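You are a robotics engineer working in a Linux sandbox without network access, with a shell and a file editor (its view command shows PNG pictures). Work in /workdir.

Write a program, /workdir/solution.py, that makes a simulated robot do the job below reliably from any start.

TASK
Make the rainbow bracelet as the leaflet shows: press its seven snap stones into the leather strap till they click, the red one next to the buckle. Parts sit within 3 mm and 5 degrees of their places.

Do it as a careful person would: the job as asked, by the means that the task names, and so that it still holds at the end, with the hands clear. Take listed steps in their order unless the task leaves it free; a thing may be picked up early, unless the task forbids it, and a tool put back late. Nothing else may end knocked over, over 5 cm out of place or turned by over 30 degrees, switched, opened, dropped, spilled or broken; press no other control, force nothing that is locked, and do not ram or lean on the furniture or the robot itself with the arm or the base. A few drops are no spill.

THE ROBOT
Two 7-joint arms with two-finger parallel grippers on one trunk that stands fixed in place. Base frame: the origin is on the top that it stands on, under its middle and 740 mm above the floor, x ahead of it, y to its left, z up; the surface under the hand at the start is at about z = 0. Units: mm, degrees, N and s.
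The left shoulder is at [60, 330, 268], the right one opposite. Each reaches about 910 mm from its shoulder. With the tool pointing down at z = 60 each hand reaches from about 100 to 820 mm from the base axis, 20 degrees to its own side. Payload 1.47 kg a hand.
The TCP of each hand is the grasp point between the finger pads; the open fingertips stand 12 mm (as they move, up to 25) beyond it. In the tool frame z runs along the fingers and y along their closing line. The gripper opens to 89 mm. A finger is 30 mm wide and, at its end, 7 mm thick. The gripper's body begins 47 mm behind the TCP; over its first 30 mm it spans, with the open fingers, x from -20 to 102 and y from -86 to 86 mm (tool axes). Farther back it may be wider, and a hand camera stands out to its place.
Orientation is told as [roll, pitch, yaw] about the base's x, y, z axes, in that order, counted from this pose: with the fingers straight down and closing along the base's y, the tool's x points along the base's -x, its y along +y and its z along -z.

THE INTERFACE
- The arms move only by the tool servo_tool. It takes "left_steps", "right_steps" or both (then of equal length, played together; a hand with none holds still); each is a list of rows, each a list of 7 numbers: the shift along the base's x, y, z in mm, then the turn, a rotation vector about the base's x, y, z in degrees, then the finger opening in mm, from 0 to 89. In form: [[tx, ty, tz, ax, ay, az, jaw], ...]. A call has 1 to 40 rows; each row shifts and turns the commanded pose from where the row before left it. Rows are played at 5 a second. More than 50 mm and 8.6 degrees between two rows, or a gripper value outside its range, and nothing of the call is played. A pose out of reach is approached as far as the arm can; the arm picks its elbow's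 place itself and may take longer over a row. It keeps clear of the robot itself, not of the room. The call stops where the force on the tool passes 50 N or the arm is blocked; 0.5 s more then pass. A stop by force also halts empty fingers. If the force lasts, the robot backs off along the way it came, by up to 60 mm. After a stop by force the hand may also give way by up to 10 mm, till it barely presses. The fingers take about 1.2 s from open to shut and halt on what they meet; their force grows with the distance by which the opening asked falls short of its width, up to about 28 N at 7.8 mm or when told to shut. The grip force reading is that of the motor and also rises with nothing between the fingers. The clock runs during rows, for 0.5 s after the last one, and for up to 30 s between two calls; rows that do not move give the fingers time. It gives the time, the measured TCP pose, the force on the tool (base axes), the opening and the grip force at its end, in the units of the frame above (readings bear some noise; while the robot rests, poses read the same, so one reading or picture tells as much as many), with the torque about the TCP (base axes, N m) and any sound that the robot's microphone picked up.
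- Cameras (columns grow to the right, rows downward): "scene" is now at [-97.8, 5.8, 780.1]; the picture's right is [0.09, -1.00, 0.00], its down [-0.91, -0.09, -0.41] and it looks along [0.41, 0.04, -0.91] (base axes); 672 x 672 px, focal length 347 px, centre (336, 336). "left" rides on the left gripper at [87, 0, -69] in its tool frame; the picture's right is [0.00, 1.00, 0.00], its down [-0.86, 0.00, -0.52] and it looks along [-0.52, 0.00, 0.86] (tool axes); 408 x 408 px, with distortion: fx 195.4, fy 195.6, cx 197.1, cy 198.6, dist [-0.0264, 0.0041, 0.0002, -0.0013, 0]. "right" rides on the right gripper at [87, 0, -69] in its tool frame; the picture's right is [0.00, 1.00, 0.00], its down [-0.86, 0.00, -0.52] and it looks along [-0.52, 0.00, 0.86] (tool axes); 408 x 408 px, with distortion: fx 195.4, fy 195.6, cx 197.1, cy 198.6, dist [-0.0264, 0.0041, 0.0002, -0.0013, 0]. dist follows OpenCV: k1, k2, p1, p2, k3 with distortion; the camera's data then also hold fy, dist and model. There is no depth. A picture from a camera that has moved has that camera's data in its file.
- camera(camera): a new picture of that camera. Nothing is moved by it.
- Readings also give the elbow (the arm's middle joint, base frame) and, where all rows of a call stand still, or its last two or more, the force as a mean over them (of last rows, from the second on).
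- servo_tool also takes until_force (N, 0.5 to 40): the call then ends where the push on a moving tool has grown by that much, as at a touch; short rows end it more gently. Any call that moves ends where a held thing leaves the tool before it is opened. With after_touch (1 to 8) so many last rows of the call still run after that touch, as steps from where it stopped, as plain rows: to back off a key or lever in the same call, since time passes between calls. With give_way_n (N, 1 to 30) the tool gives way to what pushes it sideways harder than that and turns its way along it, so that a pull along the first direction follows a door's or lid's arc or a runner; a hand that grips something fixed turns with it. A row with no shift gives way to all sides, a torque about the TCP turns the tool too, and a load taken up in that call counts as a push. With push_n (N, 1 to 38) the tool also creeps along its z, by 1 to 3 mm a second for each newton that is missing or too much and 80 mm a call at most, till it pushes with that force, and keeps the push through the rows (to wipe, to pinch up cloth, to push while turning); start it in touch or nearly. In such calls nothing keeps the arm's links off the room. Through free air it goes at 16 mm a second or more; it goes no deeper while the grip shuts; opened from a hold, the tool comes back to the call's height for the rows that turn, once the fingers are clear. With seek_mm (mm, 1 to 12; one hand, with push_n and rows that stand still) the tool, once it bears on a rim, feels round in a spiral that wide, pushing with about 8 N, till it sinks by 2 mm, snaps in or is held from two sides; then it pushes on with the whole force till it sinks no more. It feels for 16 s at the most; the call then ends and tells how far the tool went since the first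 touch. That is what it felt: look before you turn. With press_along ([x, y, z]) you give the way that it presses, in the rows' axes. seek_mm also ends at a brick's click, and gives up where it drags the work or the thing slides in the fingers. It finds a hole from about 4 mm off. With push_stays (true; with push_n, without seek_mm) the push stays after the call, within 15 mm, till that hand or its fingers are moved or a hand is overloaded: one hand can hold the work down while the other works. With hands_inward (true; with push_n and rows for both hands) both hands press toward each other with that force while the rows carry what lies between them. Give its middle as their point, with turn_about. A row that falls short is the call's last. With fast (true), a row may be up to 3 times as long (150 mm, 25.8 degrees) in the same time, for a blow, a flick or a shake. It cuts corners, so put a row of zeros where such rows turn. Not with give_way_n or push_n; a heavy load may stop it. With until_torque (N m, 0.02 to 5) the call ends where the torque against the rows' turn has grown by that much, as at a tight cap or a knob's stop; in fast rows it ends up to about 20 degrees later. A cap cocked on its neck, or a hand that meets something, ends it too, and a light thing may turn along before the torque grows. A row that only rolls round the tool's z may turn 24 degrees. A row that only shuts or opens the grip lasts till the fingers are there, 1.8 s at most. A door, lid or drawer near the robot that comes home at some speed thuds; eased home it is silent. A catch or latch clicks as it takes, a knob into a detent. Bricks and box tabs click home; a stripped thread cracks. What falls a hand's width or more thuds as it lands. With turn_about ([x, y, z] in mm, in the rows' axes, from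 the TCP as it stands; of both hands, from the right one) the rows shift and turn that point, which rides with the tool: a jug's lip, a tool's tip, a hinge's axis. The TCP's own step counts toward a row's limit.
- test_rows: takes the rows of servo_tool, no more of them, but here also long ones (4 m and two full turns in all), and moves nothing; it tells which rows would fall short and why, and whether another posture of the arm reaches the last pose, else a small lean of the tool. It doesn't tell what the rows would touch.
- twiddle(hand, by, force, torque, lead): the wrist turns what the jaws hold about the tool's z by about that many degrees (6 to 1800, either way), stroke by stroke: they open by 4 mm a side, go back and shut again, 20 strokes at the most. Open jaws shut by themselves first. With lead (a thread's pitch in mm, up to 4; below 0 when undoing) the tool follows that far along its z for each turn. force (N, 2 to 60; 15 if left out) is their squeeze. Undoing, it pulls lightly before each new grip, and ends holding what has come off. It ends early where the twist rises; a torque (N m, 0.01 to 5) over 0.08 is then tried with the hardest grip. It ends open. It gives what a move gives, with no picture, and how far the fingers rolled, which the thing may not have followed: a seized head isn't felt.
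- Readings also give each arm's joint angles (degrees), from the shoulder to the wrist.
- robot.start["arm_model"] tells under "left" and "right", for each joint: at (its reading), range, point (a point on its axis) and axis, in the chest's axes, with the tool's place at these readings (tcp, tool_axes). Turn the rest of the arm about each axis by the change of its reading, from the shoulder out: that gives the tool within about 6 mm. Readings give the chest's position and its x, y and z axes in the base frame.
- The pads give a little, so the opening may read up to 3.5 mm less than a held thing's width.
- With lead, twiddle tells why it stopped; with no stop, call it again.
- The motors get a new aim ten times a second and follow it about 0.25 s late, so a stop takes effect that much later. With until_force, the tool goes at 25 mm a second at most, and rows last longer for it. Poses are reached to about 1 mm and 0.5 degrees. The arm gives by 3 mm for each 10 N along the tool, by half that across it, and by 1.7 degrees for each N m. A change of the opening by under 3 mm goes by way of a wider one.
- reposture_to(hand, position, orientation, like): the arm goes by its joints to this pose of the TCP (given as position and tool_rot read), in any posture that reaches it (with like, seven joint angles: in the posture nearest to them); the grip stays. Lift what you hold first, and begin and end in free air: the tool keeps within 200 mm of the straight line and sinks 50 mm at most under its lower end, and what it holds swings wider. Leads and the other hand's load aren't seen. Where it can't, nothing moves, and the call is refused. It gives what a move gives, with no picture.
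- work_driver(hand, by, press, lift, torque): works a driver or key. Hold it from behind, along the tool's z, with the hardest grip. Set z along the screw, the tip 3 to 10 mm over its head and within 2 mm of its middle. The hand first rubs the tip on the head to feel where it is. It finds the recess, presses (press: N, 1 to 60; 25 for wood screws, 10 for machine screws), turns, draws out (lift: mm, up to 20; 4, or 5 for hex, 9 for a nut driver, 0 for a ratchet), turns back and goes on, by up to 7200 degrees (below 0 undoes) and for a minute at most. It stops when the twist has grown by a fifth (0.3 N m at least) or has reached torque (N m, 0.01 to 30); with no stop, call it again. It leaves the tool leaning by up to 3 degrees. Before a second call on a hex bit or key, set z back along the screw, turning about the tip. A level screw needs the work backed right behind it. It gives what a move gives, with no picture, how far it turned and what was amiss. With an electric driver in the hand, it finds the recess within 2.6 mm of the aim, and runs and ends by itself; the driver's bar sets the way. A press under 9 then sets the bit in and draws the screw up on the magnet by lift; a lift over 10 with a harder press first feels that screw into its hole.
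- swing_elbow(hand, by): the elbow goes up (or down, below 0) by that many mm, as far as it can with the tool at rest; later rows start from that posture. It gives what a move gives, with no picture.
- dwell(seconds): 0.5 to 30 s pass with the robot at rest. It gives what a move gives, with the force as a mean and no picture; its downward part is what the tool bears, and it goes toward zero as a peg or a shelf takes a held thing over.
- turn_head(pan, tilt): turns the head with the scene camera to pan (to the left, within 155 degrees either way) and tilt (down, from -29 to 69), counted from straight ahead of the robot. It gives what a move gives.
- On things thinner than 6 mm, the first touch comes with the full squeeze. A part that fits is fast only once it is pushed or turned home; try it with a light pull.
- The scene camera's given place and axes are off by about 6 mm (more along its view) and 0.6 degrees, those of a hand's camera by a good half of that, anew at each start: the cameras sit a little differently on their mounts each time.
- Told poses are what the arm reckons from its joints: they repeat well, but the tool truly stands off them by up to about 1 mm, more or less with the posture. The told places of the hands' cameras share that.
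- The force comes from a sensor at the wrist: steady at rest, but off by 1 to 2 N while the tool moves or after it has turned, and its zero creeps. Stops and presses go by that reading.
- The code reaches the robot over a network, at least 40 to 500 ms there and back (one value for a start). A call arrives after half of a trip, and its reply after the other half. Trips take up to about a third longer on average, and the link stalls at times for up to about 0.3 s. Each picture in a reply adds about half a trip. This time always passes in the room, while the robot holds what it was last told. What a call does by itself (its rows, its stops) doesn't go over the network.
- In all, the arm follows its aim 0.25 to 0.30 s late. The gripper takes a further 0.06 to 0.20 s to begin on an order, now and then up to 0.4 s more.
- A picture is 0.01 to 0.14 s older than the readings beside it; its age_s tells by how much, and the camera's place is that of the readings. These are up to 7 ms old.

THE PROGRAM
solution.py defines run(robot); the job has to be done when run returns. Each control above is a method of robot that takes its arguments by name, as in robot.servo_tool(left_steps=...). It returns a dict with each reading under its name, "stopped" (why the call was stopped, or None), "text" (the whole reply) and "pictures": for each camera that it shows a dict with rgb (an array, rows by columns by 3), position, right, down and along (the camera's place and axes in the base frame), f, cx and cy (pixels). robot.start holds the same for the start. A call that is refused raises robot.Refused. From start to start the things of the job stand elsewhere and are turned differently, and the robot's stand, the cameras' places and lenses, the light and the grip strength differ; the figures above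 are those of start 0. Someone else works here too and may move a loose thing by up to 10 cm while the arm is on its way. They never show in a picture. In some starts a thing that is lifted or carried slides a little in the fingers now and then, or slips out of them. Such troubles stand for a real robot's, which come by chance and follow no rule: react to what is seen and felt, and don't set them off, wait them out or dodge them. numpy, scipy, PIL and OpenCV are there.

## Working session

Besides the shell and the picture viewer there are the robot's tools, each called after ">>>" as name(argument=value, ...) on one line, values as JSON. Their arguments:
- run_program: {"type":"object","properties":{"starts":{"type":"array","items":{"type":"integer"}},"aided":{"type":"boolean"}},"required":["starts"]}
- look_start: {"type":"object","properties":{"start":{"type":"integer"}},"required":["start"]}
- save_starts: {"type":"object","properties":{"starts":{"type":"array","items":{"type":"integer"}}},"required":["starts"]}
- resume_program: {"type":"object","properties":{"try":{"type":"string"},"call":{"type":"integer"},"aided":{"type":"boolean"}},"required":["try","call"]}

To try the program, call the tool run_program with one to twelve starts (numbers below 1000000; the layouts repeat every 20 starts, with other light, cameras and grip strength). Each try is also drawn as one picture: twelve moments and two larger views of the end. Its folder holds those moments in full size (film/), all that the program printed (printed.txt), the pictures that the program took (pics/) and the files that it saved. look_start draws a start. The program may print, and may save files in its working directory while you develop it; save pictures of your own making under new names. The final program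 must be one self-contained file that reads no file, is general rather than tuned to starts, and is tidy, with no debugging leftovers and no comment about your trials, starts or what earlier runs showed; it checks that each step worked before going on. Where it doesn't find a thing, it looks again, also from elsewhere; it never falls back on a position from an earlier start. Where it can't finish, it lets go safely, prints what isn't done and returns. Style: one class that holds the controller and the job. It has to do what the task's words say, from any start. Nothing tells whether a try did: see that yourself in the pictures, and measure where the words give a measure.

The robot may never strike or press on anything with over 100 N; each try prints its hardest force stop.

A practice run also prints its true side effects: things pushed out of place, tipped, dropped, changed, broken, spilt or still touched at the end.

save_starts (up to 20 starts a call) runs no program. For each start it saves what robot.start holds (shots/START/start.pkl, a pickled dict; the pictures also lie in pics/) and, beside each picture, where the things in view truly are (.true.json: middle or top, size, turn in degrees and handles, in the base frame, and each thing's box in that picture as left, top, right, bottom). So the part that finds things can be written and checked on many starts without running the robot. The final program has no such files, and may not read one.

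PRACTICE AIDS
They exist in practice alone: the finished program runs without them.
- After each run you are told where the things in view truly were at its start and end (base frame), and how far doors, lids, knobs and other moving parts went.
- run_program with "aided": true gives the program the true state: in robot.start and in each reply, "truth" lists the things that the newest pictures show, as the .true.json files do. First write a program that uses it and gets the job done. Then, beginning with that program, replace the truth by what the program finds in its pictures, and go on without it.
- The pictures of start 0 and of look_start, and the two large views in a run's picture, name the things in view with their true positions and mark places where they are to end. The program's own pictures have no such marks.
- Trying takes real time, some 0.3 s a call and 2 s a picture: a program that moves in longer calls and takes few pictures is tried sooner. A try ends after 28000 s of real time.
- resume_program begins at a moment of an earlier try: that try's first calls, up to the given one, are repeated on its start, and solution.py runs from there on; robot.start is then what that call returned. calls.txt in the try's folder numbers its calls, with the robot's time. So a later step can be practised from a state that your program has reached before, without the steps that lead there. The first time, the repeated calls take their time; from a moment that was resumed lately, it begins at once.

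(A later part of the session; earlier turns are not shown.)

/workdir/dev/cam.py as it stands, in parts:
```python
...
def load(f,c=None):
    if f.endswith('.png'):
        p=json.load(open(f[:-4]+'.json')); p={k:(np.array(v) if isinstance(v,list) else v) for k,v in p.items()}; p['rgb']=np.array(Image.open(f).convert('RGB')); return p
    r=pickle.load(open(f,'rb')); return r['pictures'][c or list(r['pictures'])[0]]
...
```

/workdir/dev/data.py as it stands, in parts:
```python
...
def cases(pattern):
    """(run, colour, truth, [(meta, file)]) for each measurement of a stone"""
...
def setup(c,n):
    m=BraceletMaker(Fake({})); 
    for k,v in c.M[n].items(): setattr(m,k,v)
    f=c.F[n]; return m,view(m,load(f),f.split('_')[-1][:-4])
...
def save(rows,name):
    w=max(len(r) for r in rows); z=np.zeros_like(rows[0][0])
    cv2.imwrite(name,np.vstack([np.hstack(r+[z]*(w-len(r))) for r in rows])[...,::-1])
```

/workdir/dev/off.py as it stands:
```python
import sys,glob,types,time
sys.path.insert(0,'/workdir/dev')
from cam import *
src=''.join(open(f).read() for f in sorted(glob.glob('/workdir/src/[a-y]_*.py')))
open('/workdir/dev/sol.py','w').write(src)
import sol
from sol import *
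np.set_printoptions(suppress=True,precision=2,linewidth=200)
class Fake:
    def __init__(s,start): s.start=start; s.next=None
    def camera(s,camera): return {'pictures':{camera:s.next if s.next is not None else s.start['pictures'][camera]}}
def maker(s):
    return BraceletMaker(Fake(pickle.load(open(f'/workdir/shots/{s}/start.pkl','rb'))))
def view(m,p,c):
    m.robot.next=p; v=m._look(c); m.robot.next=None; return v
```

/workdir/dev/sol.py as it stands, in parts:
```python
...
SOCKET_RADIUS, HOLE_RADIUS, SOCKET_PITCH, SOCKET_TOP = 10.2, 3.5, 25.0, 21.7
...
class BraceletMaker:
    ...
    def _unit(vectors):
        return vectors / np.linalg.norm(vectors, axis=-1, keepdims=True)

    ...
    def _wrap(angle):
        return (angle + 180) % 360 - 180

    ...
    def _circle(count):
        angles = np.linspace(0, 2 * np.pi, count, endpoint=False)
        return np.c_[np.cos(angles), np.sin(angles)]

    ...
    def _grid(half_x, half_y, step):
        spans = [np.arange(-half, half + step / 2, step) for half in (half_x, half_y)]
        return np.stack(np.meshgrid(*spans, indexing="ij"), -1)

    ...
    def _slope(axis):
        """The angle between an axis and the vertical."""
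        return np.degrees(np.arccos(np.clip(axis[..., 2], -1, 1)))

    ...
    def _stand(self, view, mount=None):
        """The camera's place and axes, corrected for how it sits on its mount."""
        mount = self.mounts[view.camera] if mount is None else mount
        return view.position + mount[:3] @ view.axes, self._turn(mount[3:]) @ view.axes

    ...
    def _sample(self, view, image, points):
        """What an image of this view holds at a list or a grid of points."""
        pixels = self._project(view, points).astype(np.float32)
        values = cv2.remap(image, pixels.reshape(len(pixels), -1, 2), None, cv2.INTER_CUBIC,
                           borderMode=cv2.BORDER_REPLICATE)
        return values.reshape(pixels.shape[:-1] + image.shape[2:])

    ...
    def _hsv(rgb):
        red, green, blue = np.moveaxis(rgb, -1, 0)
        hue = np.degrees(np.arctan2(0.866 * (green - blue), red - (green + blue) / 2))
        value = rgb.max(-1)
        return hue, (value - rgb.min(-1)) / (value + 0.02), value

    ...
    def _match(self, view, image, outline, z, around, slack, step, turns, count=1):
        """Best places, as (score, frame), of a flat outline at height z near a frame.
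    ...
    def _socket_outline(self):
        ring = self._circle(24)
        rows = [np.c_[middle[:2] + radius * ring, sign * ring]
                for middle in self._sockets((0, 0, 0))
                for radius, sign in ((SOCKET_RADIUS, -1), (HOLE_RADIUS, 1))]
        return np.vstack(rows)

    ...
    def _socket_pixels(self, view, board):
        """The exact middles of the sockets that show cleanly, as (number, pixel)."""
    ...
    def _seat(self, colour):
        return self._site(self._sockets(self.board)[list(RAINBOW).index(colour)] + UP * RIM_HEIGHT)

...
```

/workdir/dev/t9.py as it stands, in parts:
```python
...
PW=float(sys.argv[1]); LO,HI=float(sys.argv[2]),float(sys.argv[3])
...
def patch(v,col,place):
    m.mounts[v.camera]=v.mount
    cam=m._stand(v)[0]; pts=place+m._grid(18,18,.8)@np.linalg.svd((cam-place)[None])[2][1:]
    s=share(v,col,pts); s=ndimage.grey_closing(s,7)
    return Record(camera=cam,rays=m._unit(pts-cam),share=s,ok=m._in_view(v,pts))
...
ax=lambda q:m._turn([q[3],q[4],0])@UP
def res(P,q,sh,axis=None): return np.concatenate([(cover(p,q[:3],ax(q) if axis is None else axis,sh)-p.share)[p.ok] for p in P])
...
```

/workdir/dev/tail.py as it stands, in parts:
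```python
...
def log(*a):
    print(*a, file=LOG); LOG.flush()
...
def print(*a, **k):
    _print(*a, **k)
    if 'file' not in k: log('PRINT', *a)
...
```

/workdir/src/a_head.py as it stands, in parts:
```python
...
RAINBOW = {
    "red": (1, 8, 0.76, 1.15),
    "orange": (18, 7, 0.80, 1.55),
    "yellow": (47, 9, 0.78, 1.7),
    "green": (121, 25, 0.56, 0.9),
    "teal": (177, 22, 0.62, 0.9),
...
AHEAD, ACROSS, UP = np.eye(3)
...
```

View /tmp/a.png

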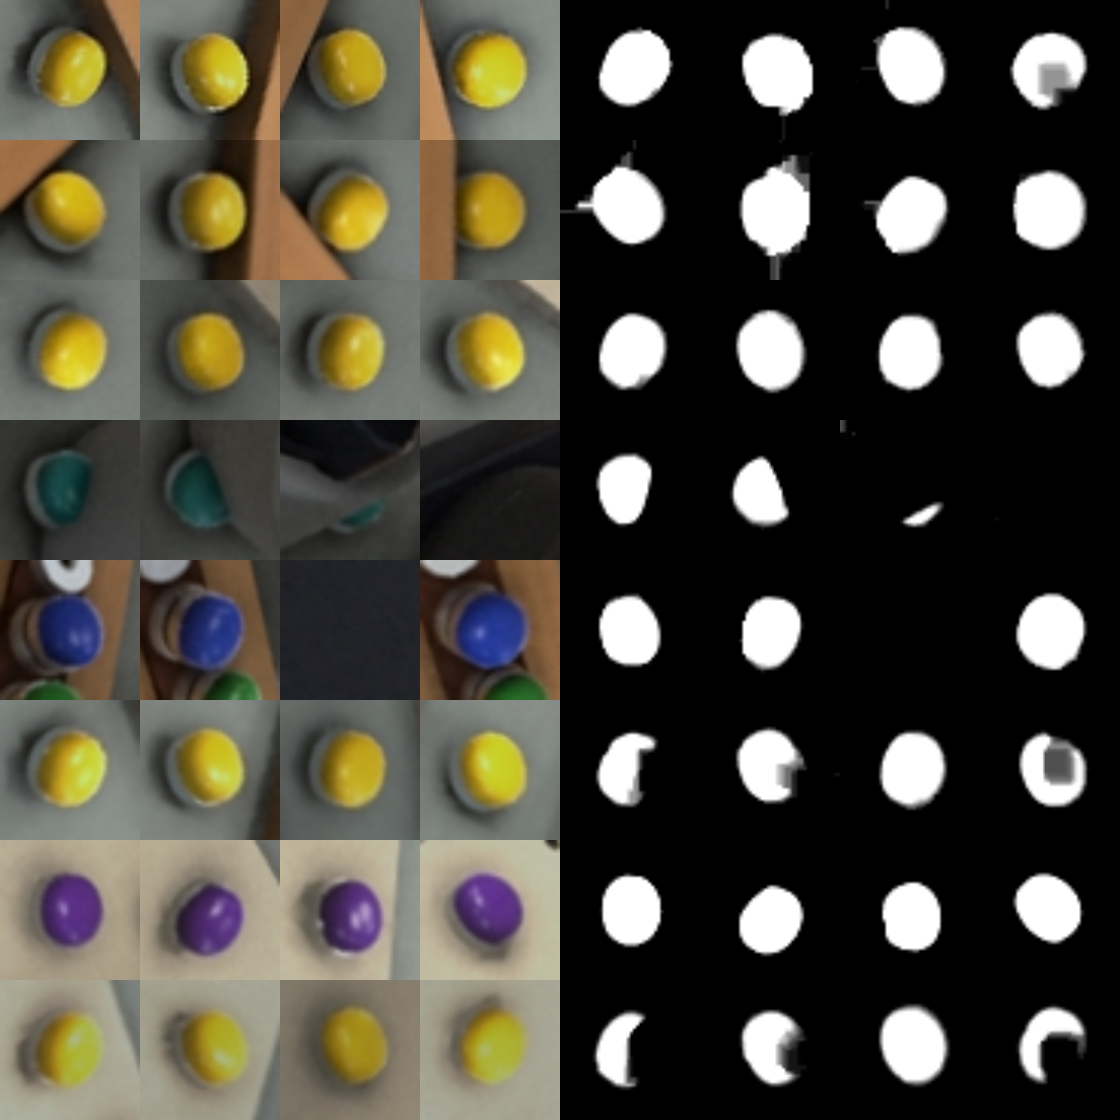

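```bash
cd /workdir/dev; sed -i 's/"yellow": (47, 9, 0.78, 1.7)/"yellow": (52, 14, 0.78, 1.7)/' ../src/a_head.py; cat > t11.py <<'E'
from data import *
D=[]
for c in cases('011_*'):
    V=[]
    for n in c.ns:
        m,v=setup(c,n); v.mount=m.mounts[v.camera]; v.rgb=v.rgb.astype('float16'); V.append(v)
    if np.ptp([c.M[n]['T'][c.colour]['centre'] for n in c.ns],axis=0).max()<=1: D.append((c.run,c.colour,c.truth,[],V))
pickle.dump(D,open('/tmp/D1.pkl','wb'))
E
python t11.py; cat > t12.py <<'E'
from t9 import *
import t9
D1=pickle.load(open('/tmp/D1.pkl','rb'))
def share(v,col,pts):
    hue,sat,val=m._hsv(m._sample(v,v.rgb.astype('f'),pts)); h,tol,s0,v0=RAINBOW[col]
    t=sat/s0*np.clip((tol+3-abs(m._wrap(hue-h)))/4,0,1)*np.clip(val/v0,0,1)**PW
    return np.clip((t-LO)/(HI-LO),0,1)
t9.share=share
def job(a):
    k,i,j=a; run,col,T,S,V=(D,D1)[k][i]; X=np.array(T['centre'])+[0,0,2.]; p=patch(V[j],col,X)
    f=least_squares(lambda q:res([p],np.r_[X[:2]+q[:2],X[2]-1.8],[9.5+q[2],6.4+q[2],1.8,10+q[2]],UP),[0,0,0],loss='soft_l1',f_scale=.3)
    to=m._unit((p.camera-X)[:2])
    return k*(1+(j==2)),list(RAINBOW).index(col),m._slope(m._unit(p.camera-X)),f.x[:2]@to,to[0]*f.x[1]-to[1]*f.x[0],f.x[2],(f.fun**2).sum()*.64,T['centre'][2]
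A=[(k,i,j) for k,DD in enumerate((D,D1)) for i,d in enumerate(DD) if d[2]['tilt']==0 and d[2]['centre'][2]<20 and d[2]['centre'][0]>80 for j in range(len(d[4]))]
with Pool() as pool: R=np.array(pool.map(job,A))
mad=lambda x:1.48*np.median(abs(x-np.median(x,0)),0)
for k in range(3): r=R[R[:,0]==k,2:7]; print(k,len(r),np.median(r,0),r.std(0),'max',abs(r).max(0))
print('by colour along',np.array([np.median(R[R[:,1]==c,3]) for c in range(7)]),'grow',np.array([np.median(R[R[:,1]==c,5]) for c in range(7)]),'pad',np.median(R[R[:,7]==12,3:6],0))
print([( (D,D1)[A[i][0]][A[i][1]][:2],A[i][2],round(R[i,6])) for i in np.argsort(-R[:,6])[:5]])
E
for p in "0 .35 .75" "0 .45 .8" ".3 .3 .7" ".5 .25 .6"; do echo == $p; OMP_NUM_THREADS=1 python t12.py $p; done
```

```text
== 0 .35 .75
0 252 [48.09 -0.65  0.05  0.15  2.04] [4.91 0.83 0.76 0.26 1.35] max [49.8   3.32  2.56  1.24 12.22]
1 168 [26.13 -0.31 -0.03  0.29  2.15] [5.22 0.59 0.55 0.26 1.58] max [54.1   1.7   1.4   1.16 11.03]
2 84 [31.02 -0.51  0.1   0.29  1.66] [7.83 0.72 0.56 0.32 2.43] max [56.37  2.21  1.61  1.31 15.74]
by colour along [-0.49 -0.58 -0.3  -0.5  -0.49 -0.76 -0.58] grow [0.11 0.51 0.56 0.14 0.08 0.29 0.11] pad [-0.52  0.02  0.29]
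[(('011_start3', 'yellow'), 2, 16), (('011_start13', 'yellow'), 2, 14), (('012_start12', 'orange'), 1, 12), (('011_start13', 'yellow'), 1, 11), (('012_start12', 'yellow'), 1, 10)]
== 0 .45 .8
0 252 [48.09 -0.59  0.07 -0.03  2.45] [4.91 0.83 0.76 0.24 1.36] max [49.8   3.27  2.52  1.12 13.42]
1 168 [26.13 -0.29 -0.03  0.09  2.47] [5.22 0.6  0.55 0.25 1.53] max [54.1   1.71  1.41  0.99  9.4 ]
2 84 [31.02 -0.48  0.1   0.06  2.13] [7.83 0.72 0.56 0.31 2.34] max [56.37  2.17  1.63  1.06 16.89]
by colour along [-0.42 -0.49 -0.23 -0.46 -0.44 -0.71 -0.56] grow [-0.12  0.28  0.31 -0.05 -0.1   0.1  -0.05] pad [-0.54  0.03  0.11]
[(('011_start3', 'yellow'), 2, 17), (('012_start12', 'orange'), 1, 13), (('011_start13', 'yellow'), 2, 12), (('012_start12', 'yellow'), 1, 10), (('011_start3', 'blue'), 1, 9)]
== .3 .3 .7
0 252 [48.09 -0.82  0.05  0.18  1.52] [4.91 0.83 0.76 0.21 0.88] max [49.8   3.47  2.53  1.02  6.22]
1 168 [26.13 -0.43 -0.06  0.32  1.46] [5.22 0.59 0.56 0.22 0.92] max [54.1   1.94  1.5   0.92  6.94]
2 84 [31.02 -0.55  0.1   0.31  1.21] [7.83 0.73 0.57 0.27 1.29] max [56.37  2.52  1.67  0.99  8.04]
by colour along [-0.65 -0.74 -0.47 -0.57 -0.57 -0.85 -0.67] grow [0.11 0.43 0.47 0.21 0.12 0.31 0.13] pad [-0.72 -0.03  0.32]
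[(('011_start3', 'yellow'), 2, 8), (('011_start13', 'yellow'), 1, 7), (('011_start13', 'yellow'), 2, 7), (('012_start10', 'yellow'), 1, 6), (('012_start12', 'yellow'), 1, 6)]
== .5 .25 .6
0 252 [48.09 -0.95  0.06  0.3   1.56] [4.91 0.83 0.76 0.2  0.88] max [49.8   3.59  2.53  0.96  5.46]
1 168 [26.13 -0.5  -0.05  0.46  1.44] [5.22 0.59 0.57 0.21 0.8 ] max [54.1   2.04  1.57  0.98  5.48]
2 84 [31.02 -0.55  0.1   0.48  1.2 ] [7.83 0.74 0.58 0.25 1.05] max [56.37  2.68  1.69  1.06  5.66]
by colour along [-0.74 -0.81 -0.58 -0.68 -0.67 -0.94 -0.72] grow [0.26 0.55 0.57 0.38 0.28 0.44 0.25] pad [-0.79  0.02  0.42]
[(('011_start3', 'yellow'), 2, 6), (('011_start13', 'yellow'), 1, 5), (('012_start8', 'purple'), 3, 5), (('012_start10', 'green'), 2, 5), (('011_start13', 'yellow'), 2, 5)]
```

```bash
cd /workdir/dev; cat > t13.py <<'E'
from t9 import *
import t9
def share(v,col,pts):
    hue,sat,val=m._hsv(m._sample(v,v.rgb.astype('f'),pts)); h,tol,s0,v0=RAINBOW[col]
    t=sat/s0*np.clip((tol+3-abs(m._wrap(hue-h)))/4,0,1)*np.clip(val/v0,0,1)**PW
    return np.clip((t-LO)/(HI-LO),0,1)
t9.share=share
def job(a):
    i,sh=a
    run,col,T,S,V=D[i]; X=np.array(T['centre'],float); P=[patch(v,col,X) for v in V]
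    st=[tuple(max(T['tilt'],1)*w) for w in m._circle(3)]
    if sh is None:
        g=lambda q:res(P,q,np.r_[q[5:],q[5]+.5]); x0=[9.7,6.6,1.8]
    else: g=lambda q:res(P,q,np.add(sh,[q[5],q[5],q[5],q[5]])); x0=[0]
    f=min((least_squares(g,np.r_[X,s,x0],loss='soft_l1',f_scale=.3,x_scale='jac') for s in st),key=lambda f:f.cost)
    return np.r_[T['tilt'],m._slope(ax(f.x)),f.x[:3]-X,f.x[5:],(f.fun**2).sum()*.64/len(P)]
I=[i for i,d in enumerate(D) if 0<d[2]['tilt']<100]; U=[i for i,d in enumerate(D) if d[2]['tilt']==0 and d[2]['centre'][2]<20 and d[2]['centre'][0]>80][::2]
with Pool() as pool:
    print(np.array(pool.map(job,[(i,None) for i in I]))); print(np.median(pool.map(job,[(i,None) for i in U]),0))
    for sh in ([9.7,6.6,1.8,10.2],[9.7,6.2,1.8,10.2],[9.7,6.6,1.2,10.2],[9.7,6.2,1.2,10.2]):
        R=np.array(pool.map(job,[(i,sh) for i in I])); print(sh,R[:,1],R[:,-1].mean(),np.median(pool.map(job,[(i,sh) for i in U]),0))
E
OMP_NUM_THREADS=1 python t13.py .3 .3 .7
```

```text
[[33.   33.03  0.49  0.11  1.24  9.62  6.26  1.27  2.94]
 [33.   33.08 -0.35 -0.39  0.99  9.48  5.62  1.84  2.21]
 [34.   32.06 -1.01 -0.02  1.21  9.36  6.13  0.97  7.55]
 [63.   63.42 -0.61  0.81  0.67  9.53  7.83  0.48  7.95]
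 [34.   36.24 -0.11 -0.98  0.99  9.63  6.    1.62  4.6 ]
 [33.   32.05  0.15 -0.42  1.39  9.74  5.47  1.6   5.83]
 [90.   88.89 -0.54  0.73  1.5   9.59  4.41  2.    6.11]]
[0.   1.92 0.01 0.12 1.03 9.75 6.69 1.51 4.89]
[9.7, 6.6, 1.8, 10.2] [35.37 33.87 34.71 64.02 37.15 32.76 89.65] 6.044755897968687 [ 0.    2.21 -0.05  0.12  0.97 -0.09  4.92]
[9.7, 6.2, 1.8, 10.2] [35.15 32.85 33.94 63.46 36.78 33.05 89.13] 5.799197862732016 [ 0.    1.95 -0.04  0.12  0.89  0.02  5.  ]
[9.7, 6.6, 1.2, 10.2] [32.5  31.51 31.8  62.78 34.8  30.48 88.7 ] 5.941501628372711 [ 0.    1.39 -0.08  0.13  1.39 -0.02  5.05]
[9.7, 6.2, 1.2, 10.2] [32.28 30.49 31.15 62.34 34.45 30.53 88.53] 5.853379255387564 [ 0.    1.44 -0.07  0.13  1.43  0.04  5.16]
```

```bash
cd /workdir/dev; cut -c1-170 ../runs/012_start0/log.txt | head -30; cat > t14.py <<'E'
from data import *
rows=[]
for s in (0,15):
    d=f'/workdir/runs/012_start{s}'; M=pickle.load(open(d+'/meta.pkl','rb')); files=sorted([f for f in glob.glob(d+'/pics/*.png') if '/000_' not in f])
    c=Record(M=M,F=dict(zip(sorted(M),files))); r=[]; board=None; S=[]
    for n in sorted(M)[1:]:
        m,v=setup(c,n); board=m.board if board is None else board
        sc,fr=m._match(v,v.rgb.min(-1),m._socket_outline(),SOCKET_TOP,board,25,1,range(-4,5))[0]; px=m._socket_pixels(v,fr); print(s,n,board,sc,fr,[k for k,_ in px]); board=fr
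        S+=[(v,k,p) for k,p in px]
        im=np.clip(v.rgb*130,0,255).astype('uint8')
        for k,p in px: cv2.circle(im,tuple(int(x) for x in p),3,(255,0,0),-1)
        r.append(im)
    rows.append(r)
save(rows,'/tmp/a.png')
E
python t14.py
```

```text
  #1 t1.7 l 2r [ 0.   0.  36.6]  p [390.9, 247.8, 340.4] [0.0, -0.2, 0.1] F [0.0, 0.1, -0.5] gap 26.6  
  #3 t7.4 l 23r [-90.9 152.2  -0.4]  p [299.0, 399.4, 340.5] [-0.1, 0.3, 179.9] F [-0.3, 0.3, -0.1] gap 26.6  
  #4 t9.0 r 1r [ 0.   0.  13.5]  p [384.5, -75.4, 340.2] [0.1, -0.2, 0.0] F [0.3, 0.0, 0.0] gap 26.6  
  #6 t14.7 r 23r [ -84.5 -324.6   -0.2]  p [299.4, -400.1, 340.2] [-0.3, 0.4, 179.9] F [0.4, -0.6, 0.4] gap 26.6  
  #7 turn_head {'pan': 0, 'tilt': 65} 
  #8 dwell {'seconds': 0.5} 
  #9 camera {'camera': 'scene'} 
STOCK [182.  93.   0.] pad [327.  93.   0.] leaf [array([431.,  93.,   0.]), array([ 431. , -513. ,   -0.8])] 
    {'red': array([295.6, -56.2,  13. ]), 'orange': array([397. ,  89.1,  13. ]), 'yellow': array([248.7,  94.6,  13. ]), 'green': array([264.9, 320.4,  13. ]), 'teal': a
  #11 t24.4 r 17r [-152.4  493.1 -218.5]  p [147.4, 93.0, 120.4] [0.3, -0.2, -180.0] F [0.1, -0.3, 0.0] gap 26.6  
  #12 t25.4 r 1r [0. 0. 0.]  p [147.8, 93.0, 120.7] [0.2, -0.3, -180.0] F [0.5, -0.2, 0.2] gap 26.6  
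  #13 camera {'camera': 'right'} 
  #15 t29.5 r 12r [ 28.1 -34.5   1. ]  p [176.4, 58.7, 121.8] [0.0, -0.2, -100.0] F [0.5, -0.5, 0.3] gap 26.6  
  #16 t30.6 r 1r [0. 0. 0.]  p [176.2, 58.8, 121.8] [0.0, -0.2, -100.1] F [0.3, -0.8, -0.1] gap 26.6  
  #17 camera {'camera': 'right'} 
  #19 t34.4 r 11r [38.7 22.2 -0.1]  p [214.8, 81.2, 122.2] [-0.3, 0.3, -20.1] F [0.6, -0.4, -0.3] gap 26.6  
  #20 t35.4 r 1r [0. 0. 0.]  p [214.5, 81.0, 122.0] [-0.3, 0.3, -20.2] F [0.4, -0.8, -0.3] gap 26.6  
  #21 camera {'camera': 'right'} 
PRINT Stopping: the pictures of the sockets don't agree
  #23 t41.6 r 21r [  85.5 -481.   218. ]  p [300.3, -400.6, 340.3] [0.3, -0.1, -179.6] F [0.0, -0.5, -0.2] gap 26.6  
PRINT Not snapped in: red, orange, yellow, green, teal, blue, purple
PRINT clock 41.6 calls 23 pics 4 tests 6
0 13 [182.  93.   0.] 0.9277198314666748 [172.  92.   0.] [0, 1, 2, 3, 4, 5, 6]
0 17 [172.  92.   0.] 0.7930195927619934 [173. 111.   0.] [1, 2, 3, 4, 5, 6]
0 21 [173. 111.   0.] 0.9153043031692505 [178.  86.   0.] [0, 1, 2, 3, 4, 5, 6]
15 13 [229.   49.   -0.5] 0.9301319122314453 [223.93  41.04   0.5 ] [0, 1, 2, 3, 4, 5, 6]
15 17 [223.93  41.04   0.5 ] 0.7957909107208252 [223.72  65.04   0.5 ] [1, 2, 3, 4, 5, 6]
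15 21 [223.72  65.04   0.5 ] 0.923053503036499 [223.94  40.04   0.5 ] [0, 1, 2, 3, 4, 5, 6]
```

View /tmp/a.png

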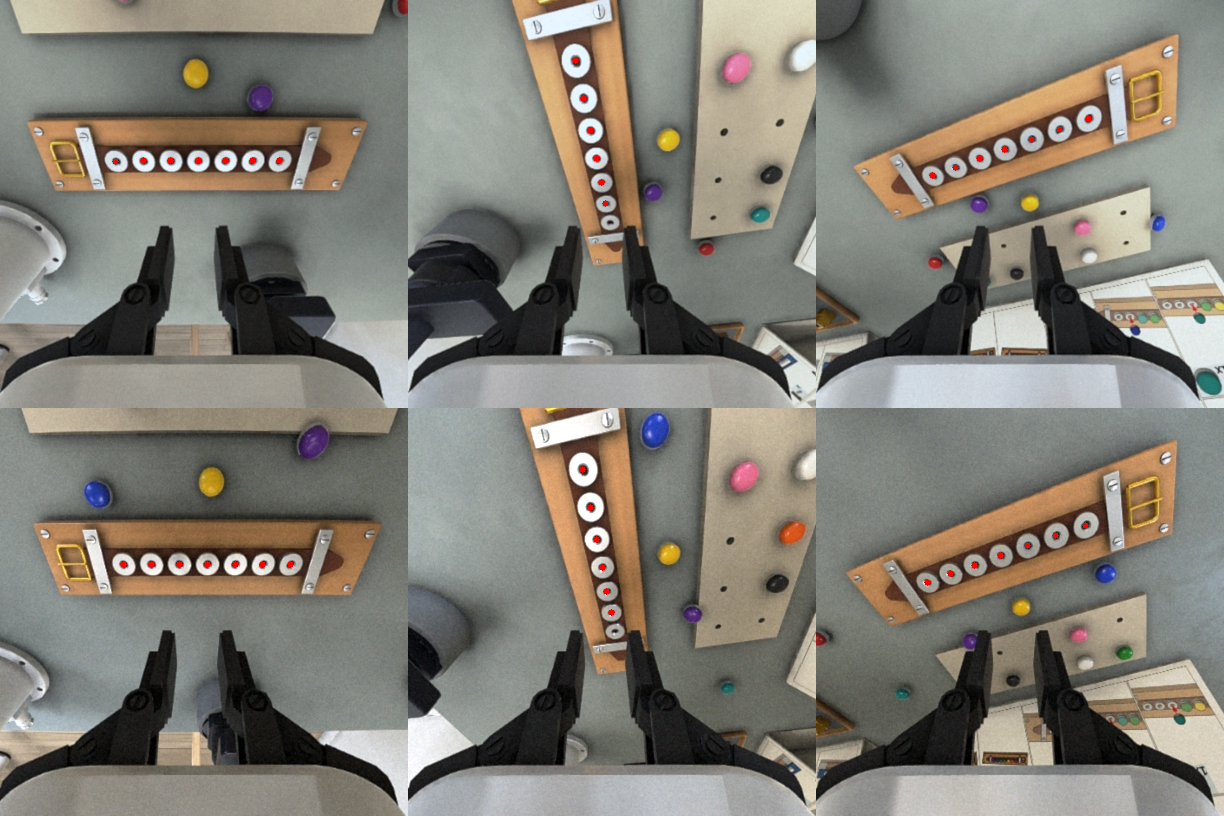

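```bash
cd /workdir/dev; cat cam.py | head -30; ls ../shots | tr '\n' ' '; cat > t15.py <<'E'
from cam import *
import glob,json
for s in range(20):
    T={}
    for f in glob.glob(f'/workdir/shots/{s}/pics/*.true.json'):
        j=json.load(open(f)); j=j if isinstance(j,list) else j.get('things',j)
        for t in j: T[t['name']]=t
    st=np.array([t['centre'] for n,t in T.items() if 'snap stone' in n])
    o=[(n,t) for n,t in T.items() if 'snap' not in n and 'leaflet' not in n and 'centre' in t]
    ys=[t['centre'][1] for n,t in o]; tall=max(o,key=lambda x:x[1]['foot_top_z'][1]) if o else None
    print(s,'stones x',st[:,0].min(),st[:,0].max(),'y',st[:,1].min(),st[:,1].max(),'| others',len(o),(min(ys),max(ys)) if o else '',tall and (tall[0],tall[1]['foot_top_z'][1]))
E
python t15.py; python - <<'E'
import cv2,numpy as np
I=[cv2.resize(cv2.imread(f'/workdir/shots/{s}/pics/000_scene.png')[130:500],(400,220),interpolation=cv2.INTER_AREA) for s in range(20)]
cv2.imwrite('/tmp/a.png',np.vstack([np.hstack(I[i:i+4]) for i in range(0,20,4)]))
E
```

```text
import numpy as np, cv2, pickle, json
from PIL import Image
def load(f,c=None):
    if f.endswith('.png'):
        p=json.load(open(f[:-4]+'.json')); p={k:(np.array(v) if isinstance(v,list) else v) for k,v in p.items()}; p['rgb']=np.array(Image.open(f).convert('RGB')); return p
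    r=pickle.load(open(f,'rb')); return r['pictures'][c or list(r['pictures'])[0]]
def KD(p): return np.array([[p['f'],0,p['cx']],[0,p.get('fy',p['f']),p['cy']],[0,0,1.]]),np.array(p.get('dist',np.zeros(5)),float)
def AX(p): return np.array([p['right'],p['down'],p['along']],float)
def proj(p,X):
    X=np.asarray(X,float); c=(X-p['position'])@AX(p).T; K,d=KD(p)
    x,y=c[...,0]/c[...,2],c[...,1]/c[...,2]; r=x*x+y*y; g=1+d[0]*r+d[1]*r*r
    return np.stack([K[0,0]*(x*g+2*d[2]*x*y+d[3]*(r+2*x*x))+K[0,2],K[1,1]*(y*g+d[2]*(r+2*y*y)+2*d[3]*x*y)+K[1,2]],-1)
def ray(p,uv):
    K,d=KD(p); n=cv2.undistortPoints(np.asarray(uv,float).reshape(-1,1,2),K,d).reshape(-1,2)
    v=np.c_[n,np.ones(len(n))]@AX(p); return v/np.linalg.norm(v,axis=1)[:,None]
def onz(p,uv,z):
    v=ray(p,uv); return p['position']+v*((z-p['position'][2])/v[:,2])[:,None]
def tri(obs):
    A=np.zeros((3,3));b=np.zeros(3)
    for p,uv in obs:
        v=ray(p,uv)[0];M=np.eye(3)-np.outer(v,v);A+=M;b+=M@p['position']
    X=np.linalg.solve(A,b); return X,[np.round(proj(p,X)-uv,1) for p,uv in obs]
def rect(p,xr,yr,z,s):
    xs=np.arange(xr[1],xr[0],-s);ys=np.arange(yr[1],yr[0],-s)
    X,Y=np.meshgrid(xs,ys,indexing='ij');uv=proj(p,np.stack([X,Y,0*X+z],-1)).astype(np.float32)
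    return cv2.remap(p['rgb'],uv[...,0],uv[...,1],cv2.INTER_CUBIC)
def truth(s):
    T={}
    for c in ('scene','left','right'):
        for t in json.load(open(f'/workdir/shots/{s}/pics/000_{c}.true.json'))['things']: T.setdefault(t['name'],t if c=='scene' else {k:v for k,v in t.items() if k!='box'})
0 1 10 11 12 13 14 15 16 17 18 19 2 20 21 22 23 24 25 26 27 28 29 3 30 31 32 33 34 35 36 37 38 39 4 40 41 42 43 44 45 46 47 48 49 5 50 51 52 53 54 55 56 57 58 59 6 7 8 9 0 stones x 226.0 391.0 y -59.0 319.0 | others 4 (-369.0, -318.0) ('letter l punch', 27.0)
1 stones x 233.0 366.0 y -59.0 322.0 | others 4 (-319.0, -268.0) ('letter l punch', 27.0)
2 stones x 322.0 498.0 y -76.0 313.0 | others 4 (-369.0, -318.0) ('letter l punch', 27.0)
3 stones x 126.0 293.0 y -82.0 226.0 | others 3 (-419.0, -368.0) ('letter l punch', 27.0)
4 stones x 291.0 444.0 y -78.0 289.0 | others 4 (-369.0, -318.0) ('letter l punch', 27.0)
5 stones x 279.0 434.0 y -133.0 220.0 | others 4 (-419.0, -368.0) ('letter l punch', 27.0)
6 stones x 249.0 393.0 y -114.0 291.0 | others 4 (-419.0, -368.0) ('letter l punch', 27.0)
7 stones x 107.0 333.0 y -180.0 219.0 | others 4 (-419.0, -368.0) ('letter l punch', 27.0)
8 stones x 241.0 434.0 y -190.0 259.0 | others 4 (-419.0, -368.0) ('letter l punch', 27.0)
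9 stones x 115.0 395.0 y -54.0 402.0 | others 4 (-319.0, -268.0) ('letter l punch', 27.0)
10 stones x 209.0 343.0 y -173.0 149.0 | others 3 (-521.0, -419.0) ('letter t punch', 27.0)
11 stones x 194.0 347.0 y -242.0 109.0 | others 3 (-519.0, -468.0) ('letter l punch', 27.0)
12 stones x 139.0 333.0 y -225.0 76.0 | others 3 (-520.0, -418.0) ('star punch', 27.0)
13 stones x 171.0 342.0 y -78.0 351.0 | others 4 (-369.0, -318.0) ('letter l punch', 27.0)
14 stones x 221.0 417.0 y -194.0 287.0 | others 4 (-369.0, -318.0) ('letter l punch', 27.0)
15 stones x 245.0 395.0 y -212.0 140.0 | others 4 (-419.0, -368.0) ('letter l punch', 27.0)
16 stones x 274.0 395.0 y -188.0 267.0 | others 4 (-419.0, -368.0) ('letter l punch', 27.0)
17 stones x 194.0 342.0 y -129.0 227.0 | others 4 (-369.0, -318.0) ('letter l punch', 27.0)
18 stones x 226.0 376.0 y -145.0 222.0 | others 3 (-419.0, -368.0) ('letter l punch', 27.0)
19 stones x 236.0 447.0 y 23.0 387.0 | others 4 (-319.0, -268.0) ('letter l punch', 27.0)
```

View /tmp/a.png

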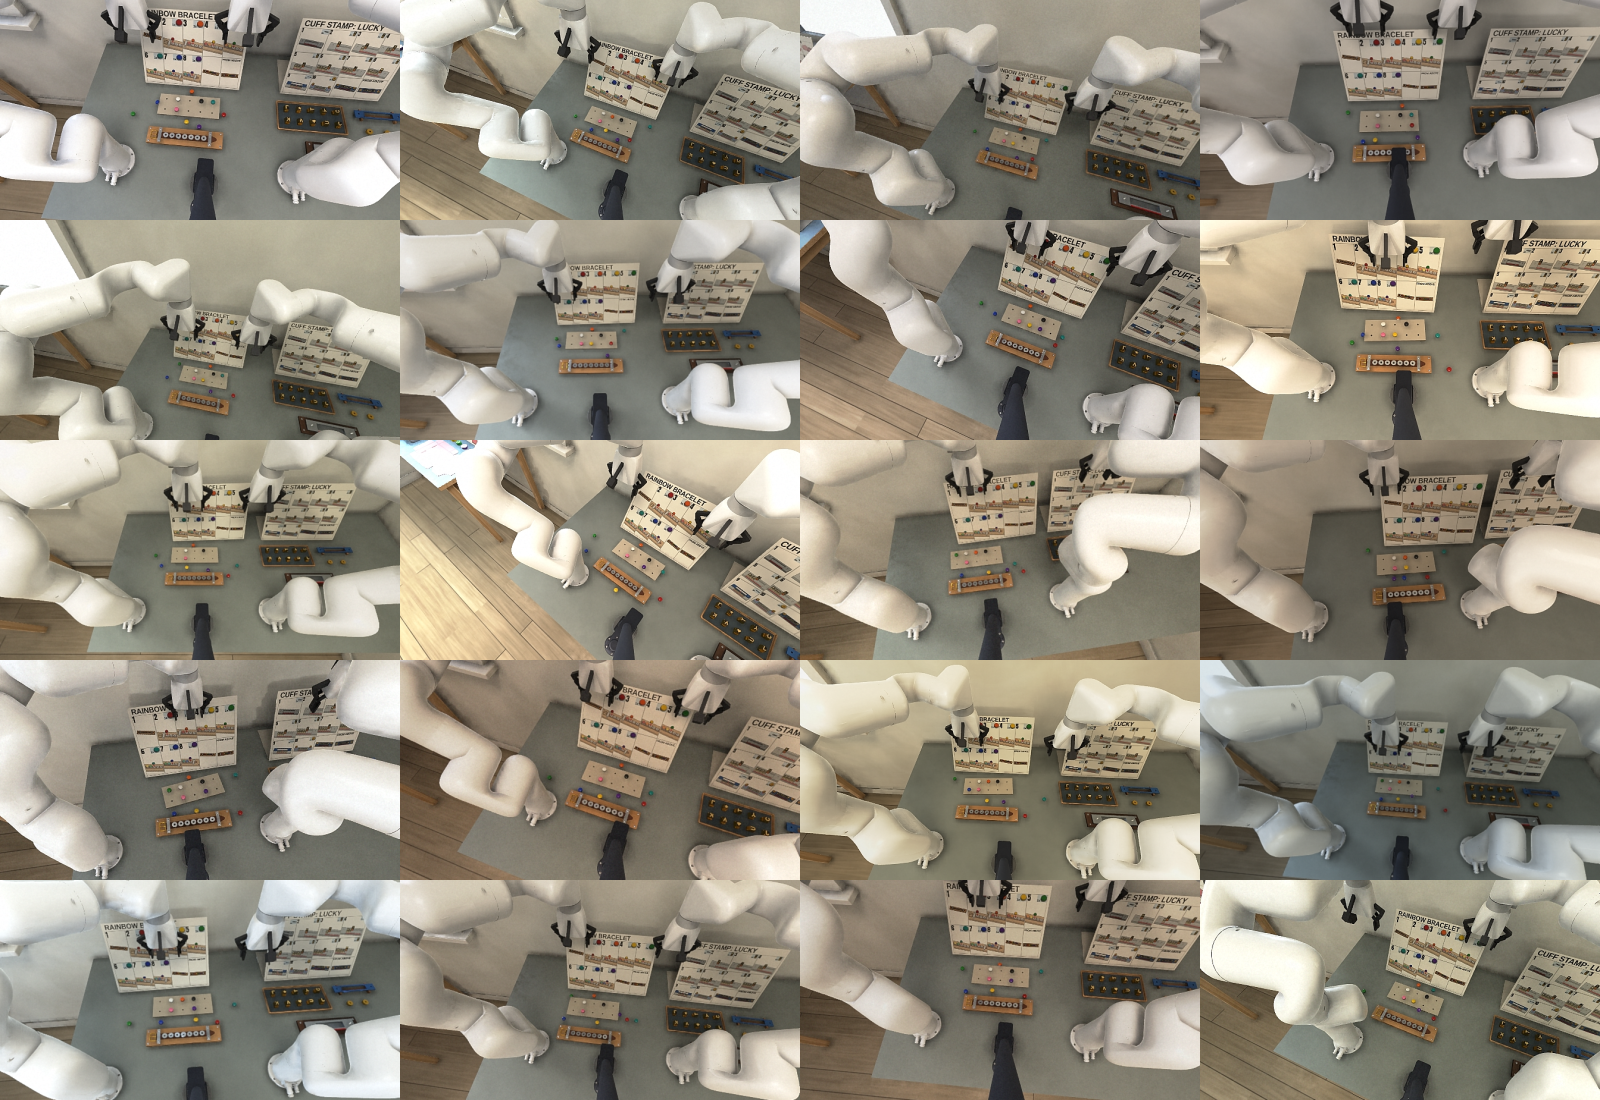

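```bash
cd /workdir/dev; cat > t16.py <<'E'
from data import *
rows=[]; D=[]
for d in sorted(glob.glob('/workdir/runs/011_*')):
    M=pickle.load(open(d+'/meta.pkl','rb')); files=sorted([f for f in glob.glob(d+'/pics/*.png') if '/000_' not in f],key=lambda f:int(f.split('/')[-1].split('_')[0]))
    c=Record(M=M,F=dict(zip(sorted(M),files))); r=[]
    for l in open(d+'/log.txt'):
        k=re.match(r'  #(\d+) camera',l)
        if k: n=int(k[1])
        k=re.match(r"CONFIRM \['(\w+)'\] \[\]",l)
        if k:
            col=k[1]; m,v=setup(c,n); place=m._seat(col).crown; v.mount=m.mounts[v.camera]; D.append((d[-7:],col,place,v))
            if col not in('red','orange'): continue
            cam=m._stand(v)[0]; pts=place+m._grid(18,18,.8)@np.linalg.svd((cam-place)[None])[2][1:]
            rgb=m._sample(v,v.rgb,pts); hue,sat,val=m._hsv(rgb); h,tol,s0,v0=RAINBOW[col]
            t=sat/s0*np.clip((tol+3-abs(m._wrap(hue-h)))/4,0,1)*np.clip(val/v0,0,1)**.3
            for x in (rgb*120,np.dstack([(m._wrap(hue-h)+15)/30]*3)*255,np.dstack([t]*3)*220): r.append(cv2.resize(np.clip(x,0,255).astype('uint8'),(100,100)))
            if len(rows)<3: print(col,[np.round([np.median(a[s]) for a in (hue,sat,val)],2) for s in (np.s_[18:28,18:28],np.s_[:4],np.s_[8:10,-12:])])
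    rows.append(r)
pickle.dump(D,open('/tmp/D3.pkl','wb'))
save([rows[i]+rows[i+1] for i in range(0,12,2)],'/tmp/a.png')
E
python t16.py
```

```text
red [array([0.78, 0.65, 1.32], dtype=float32), array([17.45,  0.42,  1.53], dtype=float32), array([27.68,  0.46,  1.56], dtype=float32)]
orange [array([17.42,  0.81,  1.55], dtype=float32), array([26.03,  0.47,  1.33], dtype=float32), array([27.85,  0.49,  1.3 ], dtype=float32)]
red [array([0.85, 0.69, 1.18], dtype=float32), array([20.38,  0.45,  1.19], dtype=float32), array([28.63,  0.47,  1.13], dtype=float32)]
orange [array([17.59,  0.83,  1.37], dtype=float32), array([29.22,  0.46,  1.06], dtype=float32), array([45.97,  0.02,  1.24], dtype=float32)]
red [array([-0.04,  0.72,  1.45], dtype=float32), array([17.53,  0.4 ,  1.76], dtype=float32), array([29.  ,  0.44,  1.78], dtype=float32)]
orange [array([18.21,  0.83,  1.48], dtype=float32), array([22.2 ,  0.48,  1.25], dtype=float32), array([29.47,  0.49,  1.52], dtype=float32)]
```

View /tmp/a.png

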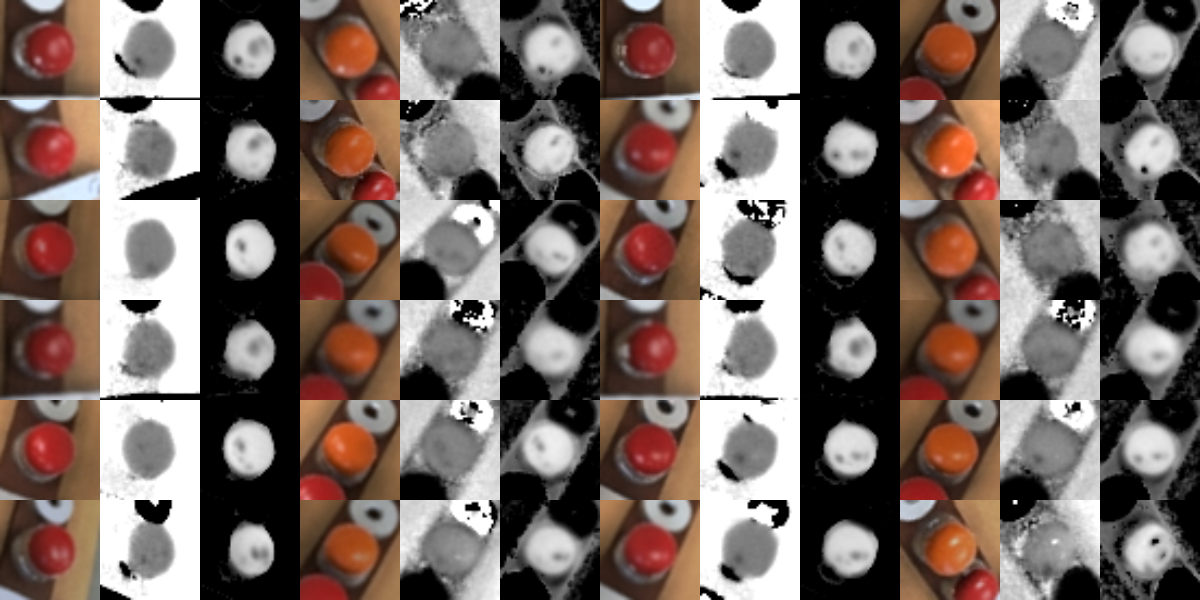

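```bash
cd /workdir; grep -h -A2 "until_force': 13" runs/011_start1/log.txt | cut -c1-160 | head -12; grep -h "until_force': 13" runs/011_start*/log.txt | python -c "
import sys,re,numpy as np
R=[]
for l in sys.stdin:
    p=eval(re.search(r' p (\[.*?\])',l)[1]);F=eval(re.search(r' F (\[.*?\])',l)[1]);R.append([p[2],*F,float(re.search(r'gap ([\d.]+)',l)[1]),'snap' in l])
R=np.array(R);np.set_printoptions(suppress=True,precision=1);print(np.percentile(R[R[:,-1]==1],[0,10,50,90,100],axis=0));print(R[R[:,-1]==0])"; grep -ho "HEARD [^S]*" runs/01*/log.txt | sort | uniq -c; grep -h "blocked" runs/01*/log.txt | cut -c1-200; grep -l blocked runs/01*/log.txt; grep -A12 "HELD green" runs/011_start17/log.txt | cut -c1-170 | head -12
```

```text
  #43 t65.2 r 17r [  0.   0. -17.] {'until_force': 13.0} p [168.5, 213.9, 48.2] [0.2, 0.2, -172.5] F [0.0, -0.2, 0.5] gap 20.0 HEARD snap STOP stopped in row 17
  #44 t66.6 r 1r [0. 0. 0.]  p [168.4, 213.9, 48.1] [0.2, 0.2, -172.5] F [0.0, 0.1, -0.1] gap 26.4  
  #45 t68.2 r 4r [ 0.  0. 55.]  p [169.0, 214.2, 103.0] [0.2, 0.2, -172.5] F [-0.1, -0.2, -0.4] gap 26.4  
--
  #89 t123.3 l 17r [  0.   0. -17.] {'until_force': 13.0} p [174.7, 184.7, 47.1] [0.3, -0.3, 90.2] F [-0.3, 0.7, 0.3] gap 20.0 HEARD snap STOP stopped in row 15
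  #90 t124.7 l 1r [0. 0. 0.]  p [174.7, 184.7, 47.1] [0.3, -0.3, 90.2] F [-0.1, -0.1, 0.0] gap 26.8  
  #91 t126.3 l 4r [ 0.  0. 55.]  p [174.4, 184.5, 102.4] [0.2, -0.2, 90.2] F [-0.2, -0.1, 0.0] gap 26.8  
--
  #121 t159.7 l 17r [  0.   0. -17.] {'until_force': 13.0} p [176.4, 154.0, 48.4] [-0.2, -0.2, 97.7] F [-0.3, 0.3, 0.5] gap 20.0 HEARD snap STOP stopped in row 
  #122 t161.0 l 1r [0. 0. 0.]  p [176.1, 153.3, 48.6] [-0.1, 0.3, 97.7] F [0.1, 0.2, -0.1] gap 26.4  
  #123 t162.6 l 4r [ 0.  0. 55.]  p [176.2, 153.5, 104.5] [-0.3, 0.1, 97.6] F [-0.1, -0.1, 0.1] gap 26.4  
--
[[46.5 -1.4 -3.  -3.  19.5  1. ]
 [47.8 -0.5 -0.9  0.1 19.6  1. ]
 [48.4  0.  -0.1  0.5 19.9  1. ]
 [50.1  0.5  0.4  0.8 20.1  1. ]
 [52.5  3.6  3.1  1.3 20.1  1. ]]
[[50.2 -0.6 -0.6  1.9 19.7  0. ]
 [51.7 -0.3  0.5  1.6 19.9  0. ]
 [52.4 -0.5  0.5  1.1 20.   0. ]
 [56.7 -0.2 -0.1 -0.4 19.6  0. ]
 [52.3 -0.1  0.6  1.5 20.   0. ]
 [51.9  0.2  0.1  2.  21.2  0. ]
 [51.8  0.2 -0.3  0.9 20.4  0. ]
 [55.7 -1.1  2.   5.  17.1  0. ]
 [53.1 -0.5 -1.1  1.6 19.9  0. ]
 [52.4  0.1  0.9  1.9 19.7  0. ]
 [52.   0.1  0.2  1.8 20.7  0. ]
 [50.9 -0.7  0.6  1.5 20.7  0. ]
 [51.  -0.1 -0.1  1.  20.3  0. ]
 [50.5  0.   0.   1.6 20.7  0. ]
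 [51.9 -0.1 -0.7  1.6 20.3  0. ]
 [52.4 -0.2 -0.4  1.6 20.7  0. ]
 [51.4 -0.3  0.3  2.  20.   0. ]
 [51.9  0.1 -0.2  0.  20.   0. ]
 [51.4 -0.1  0.2  1.  20.   0. ]]
      6 HEARD pop 
     87 HEARD snap 
  #48 t73.8 r 5r [0. 0. 0.] {'push_n': 16.900000000000002, 'seek_mm': 5} p [124.6, 165.3, 49.8] [-0.2, -0.2, 149.8] F [-0.2, 1.0, -0.4] gap 20.0 HEARD snap STOP stopped in row 5 (right hand): the arm 
runs/011_start13/log.txt
HELD green [-5.2 -0.  19.8]
  #141 t170.6 l 14r [-204.  -131.6    0.5]  p [126.1, 84.8, 79.3] [0.0, -0.2, 90.4] F [-0.7, 3.0, 0.1] gap 19.5  
  #142 t172.2 l 5r [ -0.5  -0.1 -22.8] {'until_force': 6.0} p [125.7, 84.3, 57.0] [0.1, 0.2, 90.3] F [0.0, 0.0, -0.3] gap 19.5  
  #143 t174.4 l 17r [  0.   0. -17.] {'until_force': 13.0} p [125.3, 84.0, 55.7] [0.4, -0.1, 90.3] F [-1.1, 2.0, 5.0] gap 17.1  STOP stopped in row 8 (left hand): the for
  #144 t180.5 l 5r [0. 0. 0.] {'push_n': 16.900000000000002, 'seek_mm': 5} p [121.2, 79.4, 62.5] [-0.9, 0.4, 90.6] F [-0.2, 0.1, 2.2] gap 0.0  STOP stopped in row 5 (left
PRINT The green stone needs another go: it didn't click
  #145 t181.9 l 4r [ 0.   0.  18.3]  p [120.9, 79.8, 80.2] [-0.9, 0.4, 90.6] F [0.0, 0.0, -0.1] gap 0.0  
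  #146 t183.1 l 1r [0. 0. 0.]  p [120.9, 79.8, 80.3] [-0.9, 0.4, 90.6] F [0.1, 0.0, 0.0] gap 26.7  
ATTEMPT green
  #148 t187.0 l 15r [179.1 320.2 259.7]  p [300.3, 400.6, 339.1] [0.2, 0.0, -179.8] F [-0.5, 1.3, 0.1] gap 26.7  
  #149 camera {'camera': 'scene'} 
STOCK [125.5  89.8   0.2] pad [271.  90.   0.] leaf [array([379.,  35.,   0.]), array([ 371., -509.,    0.]), array([625., 453.,   0.])] 
```

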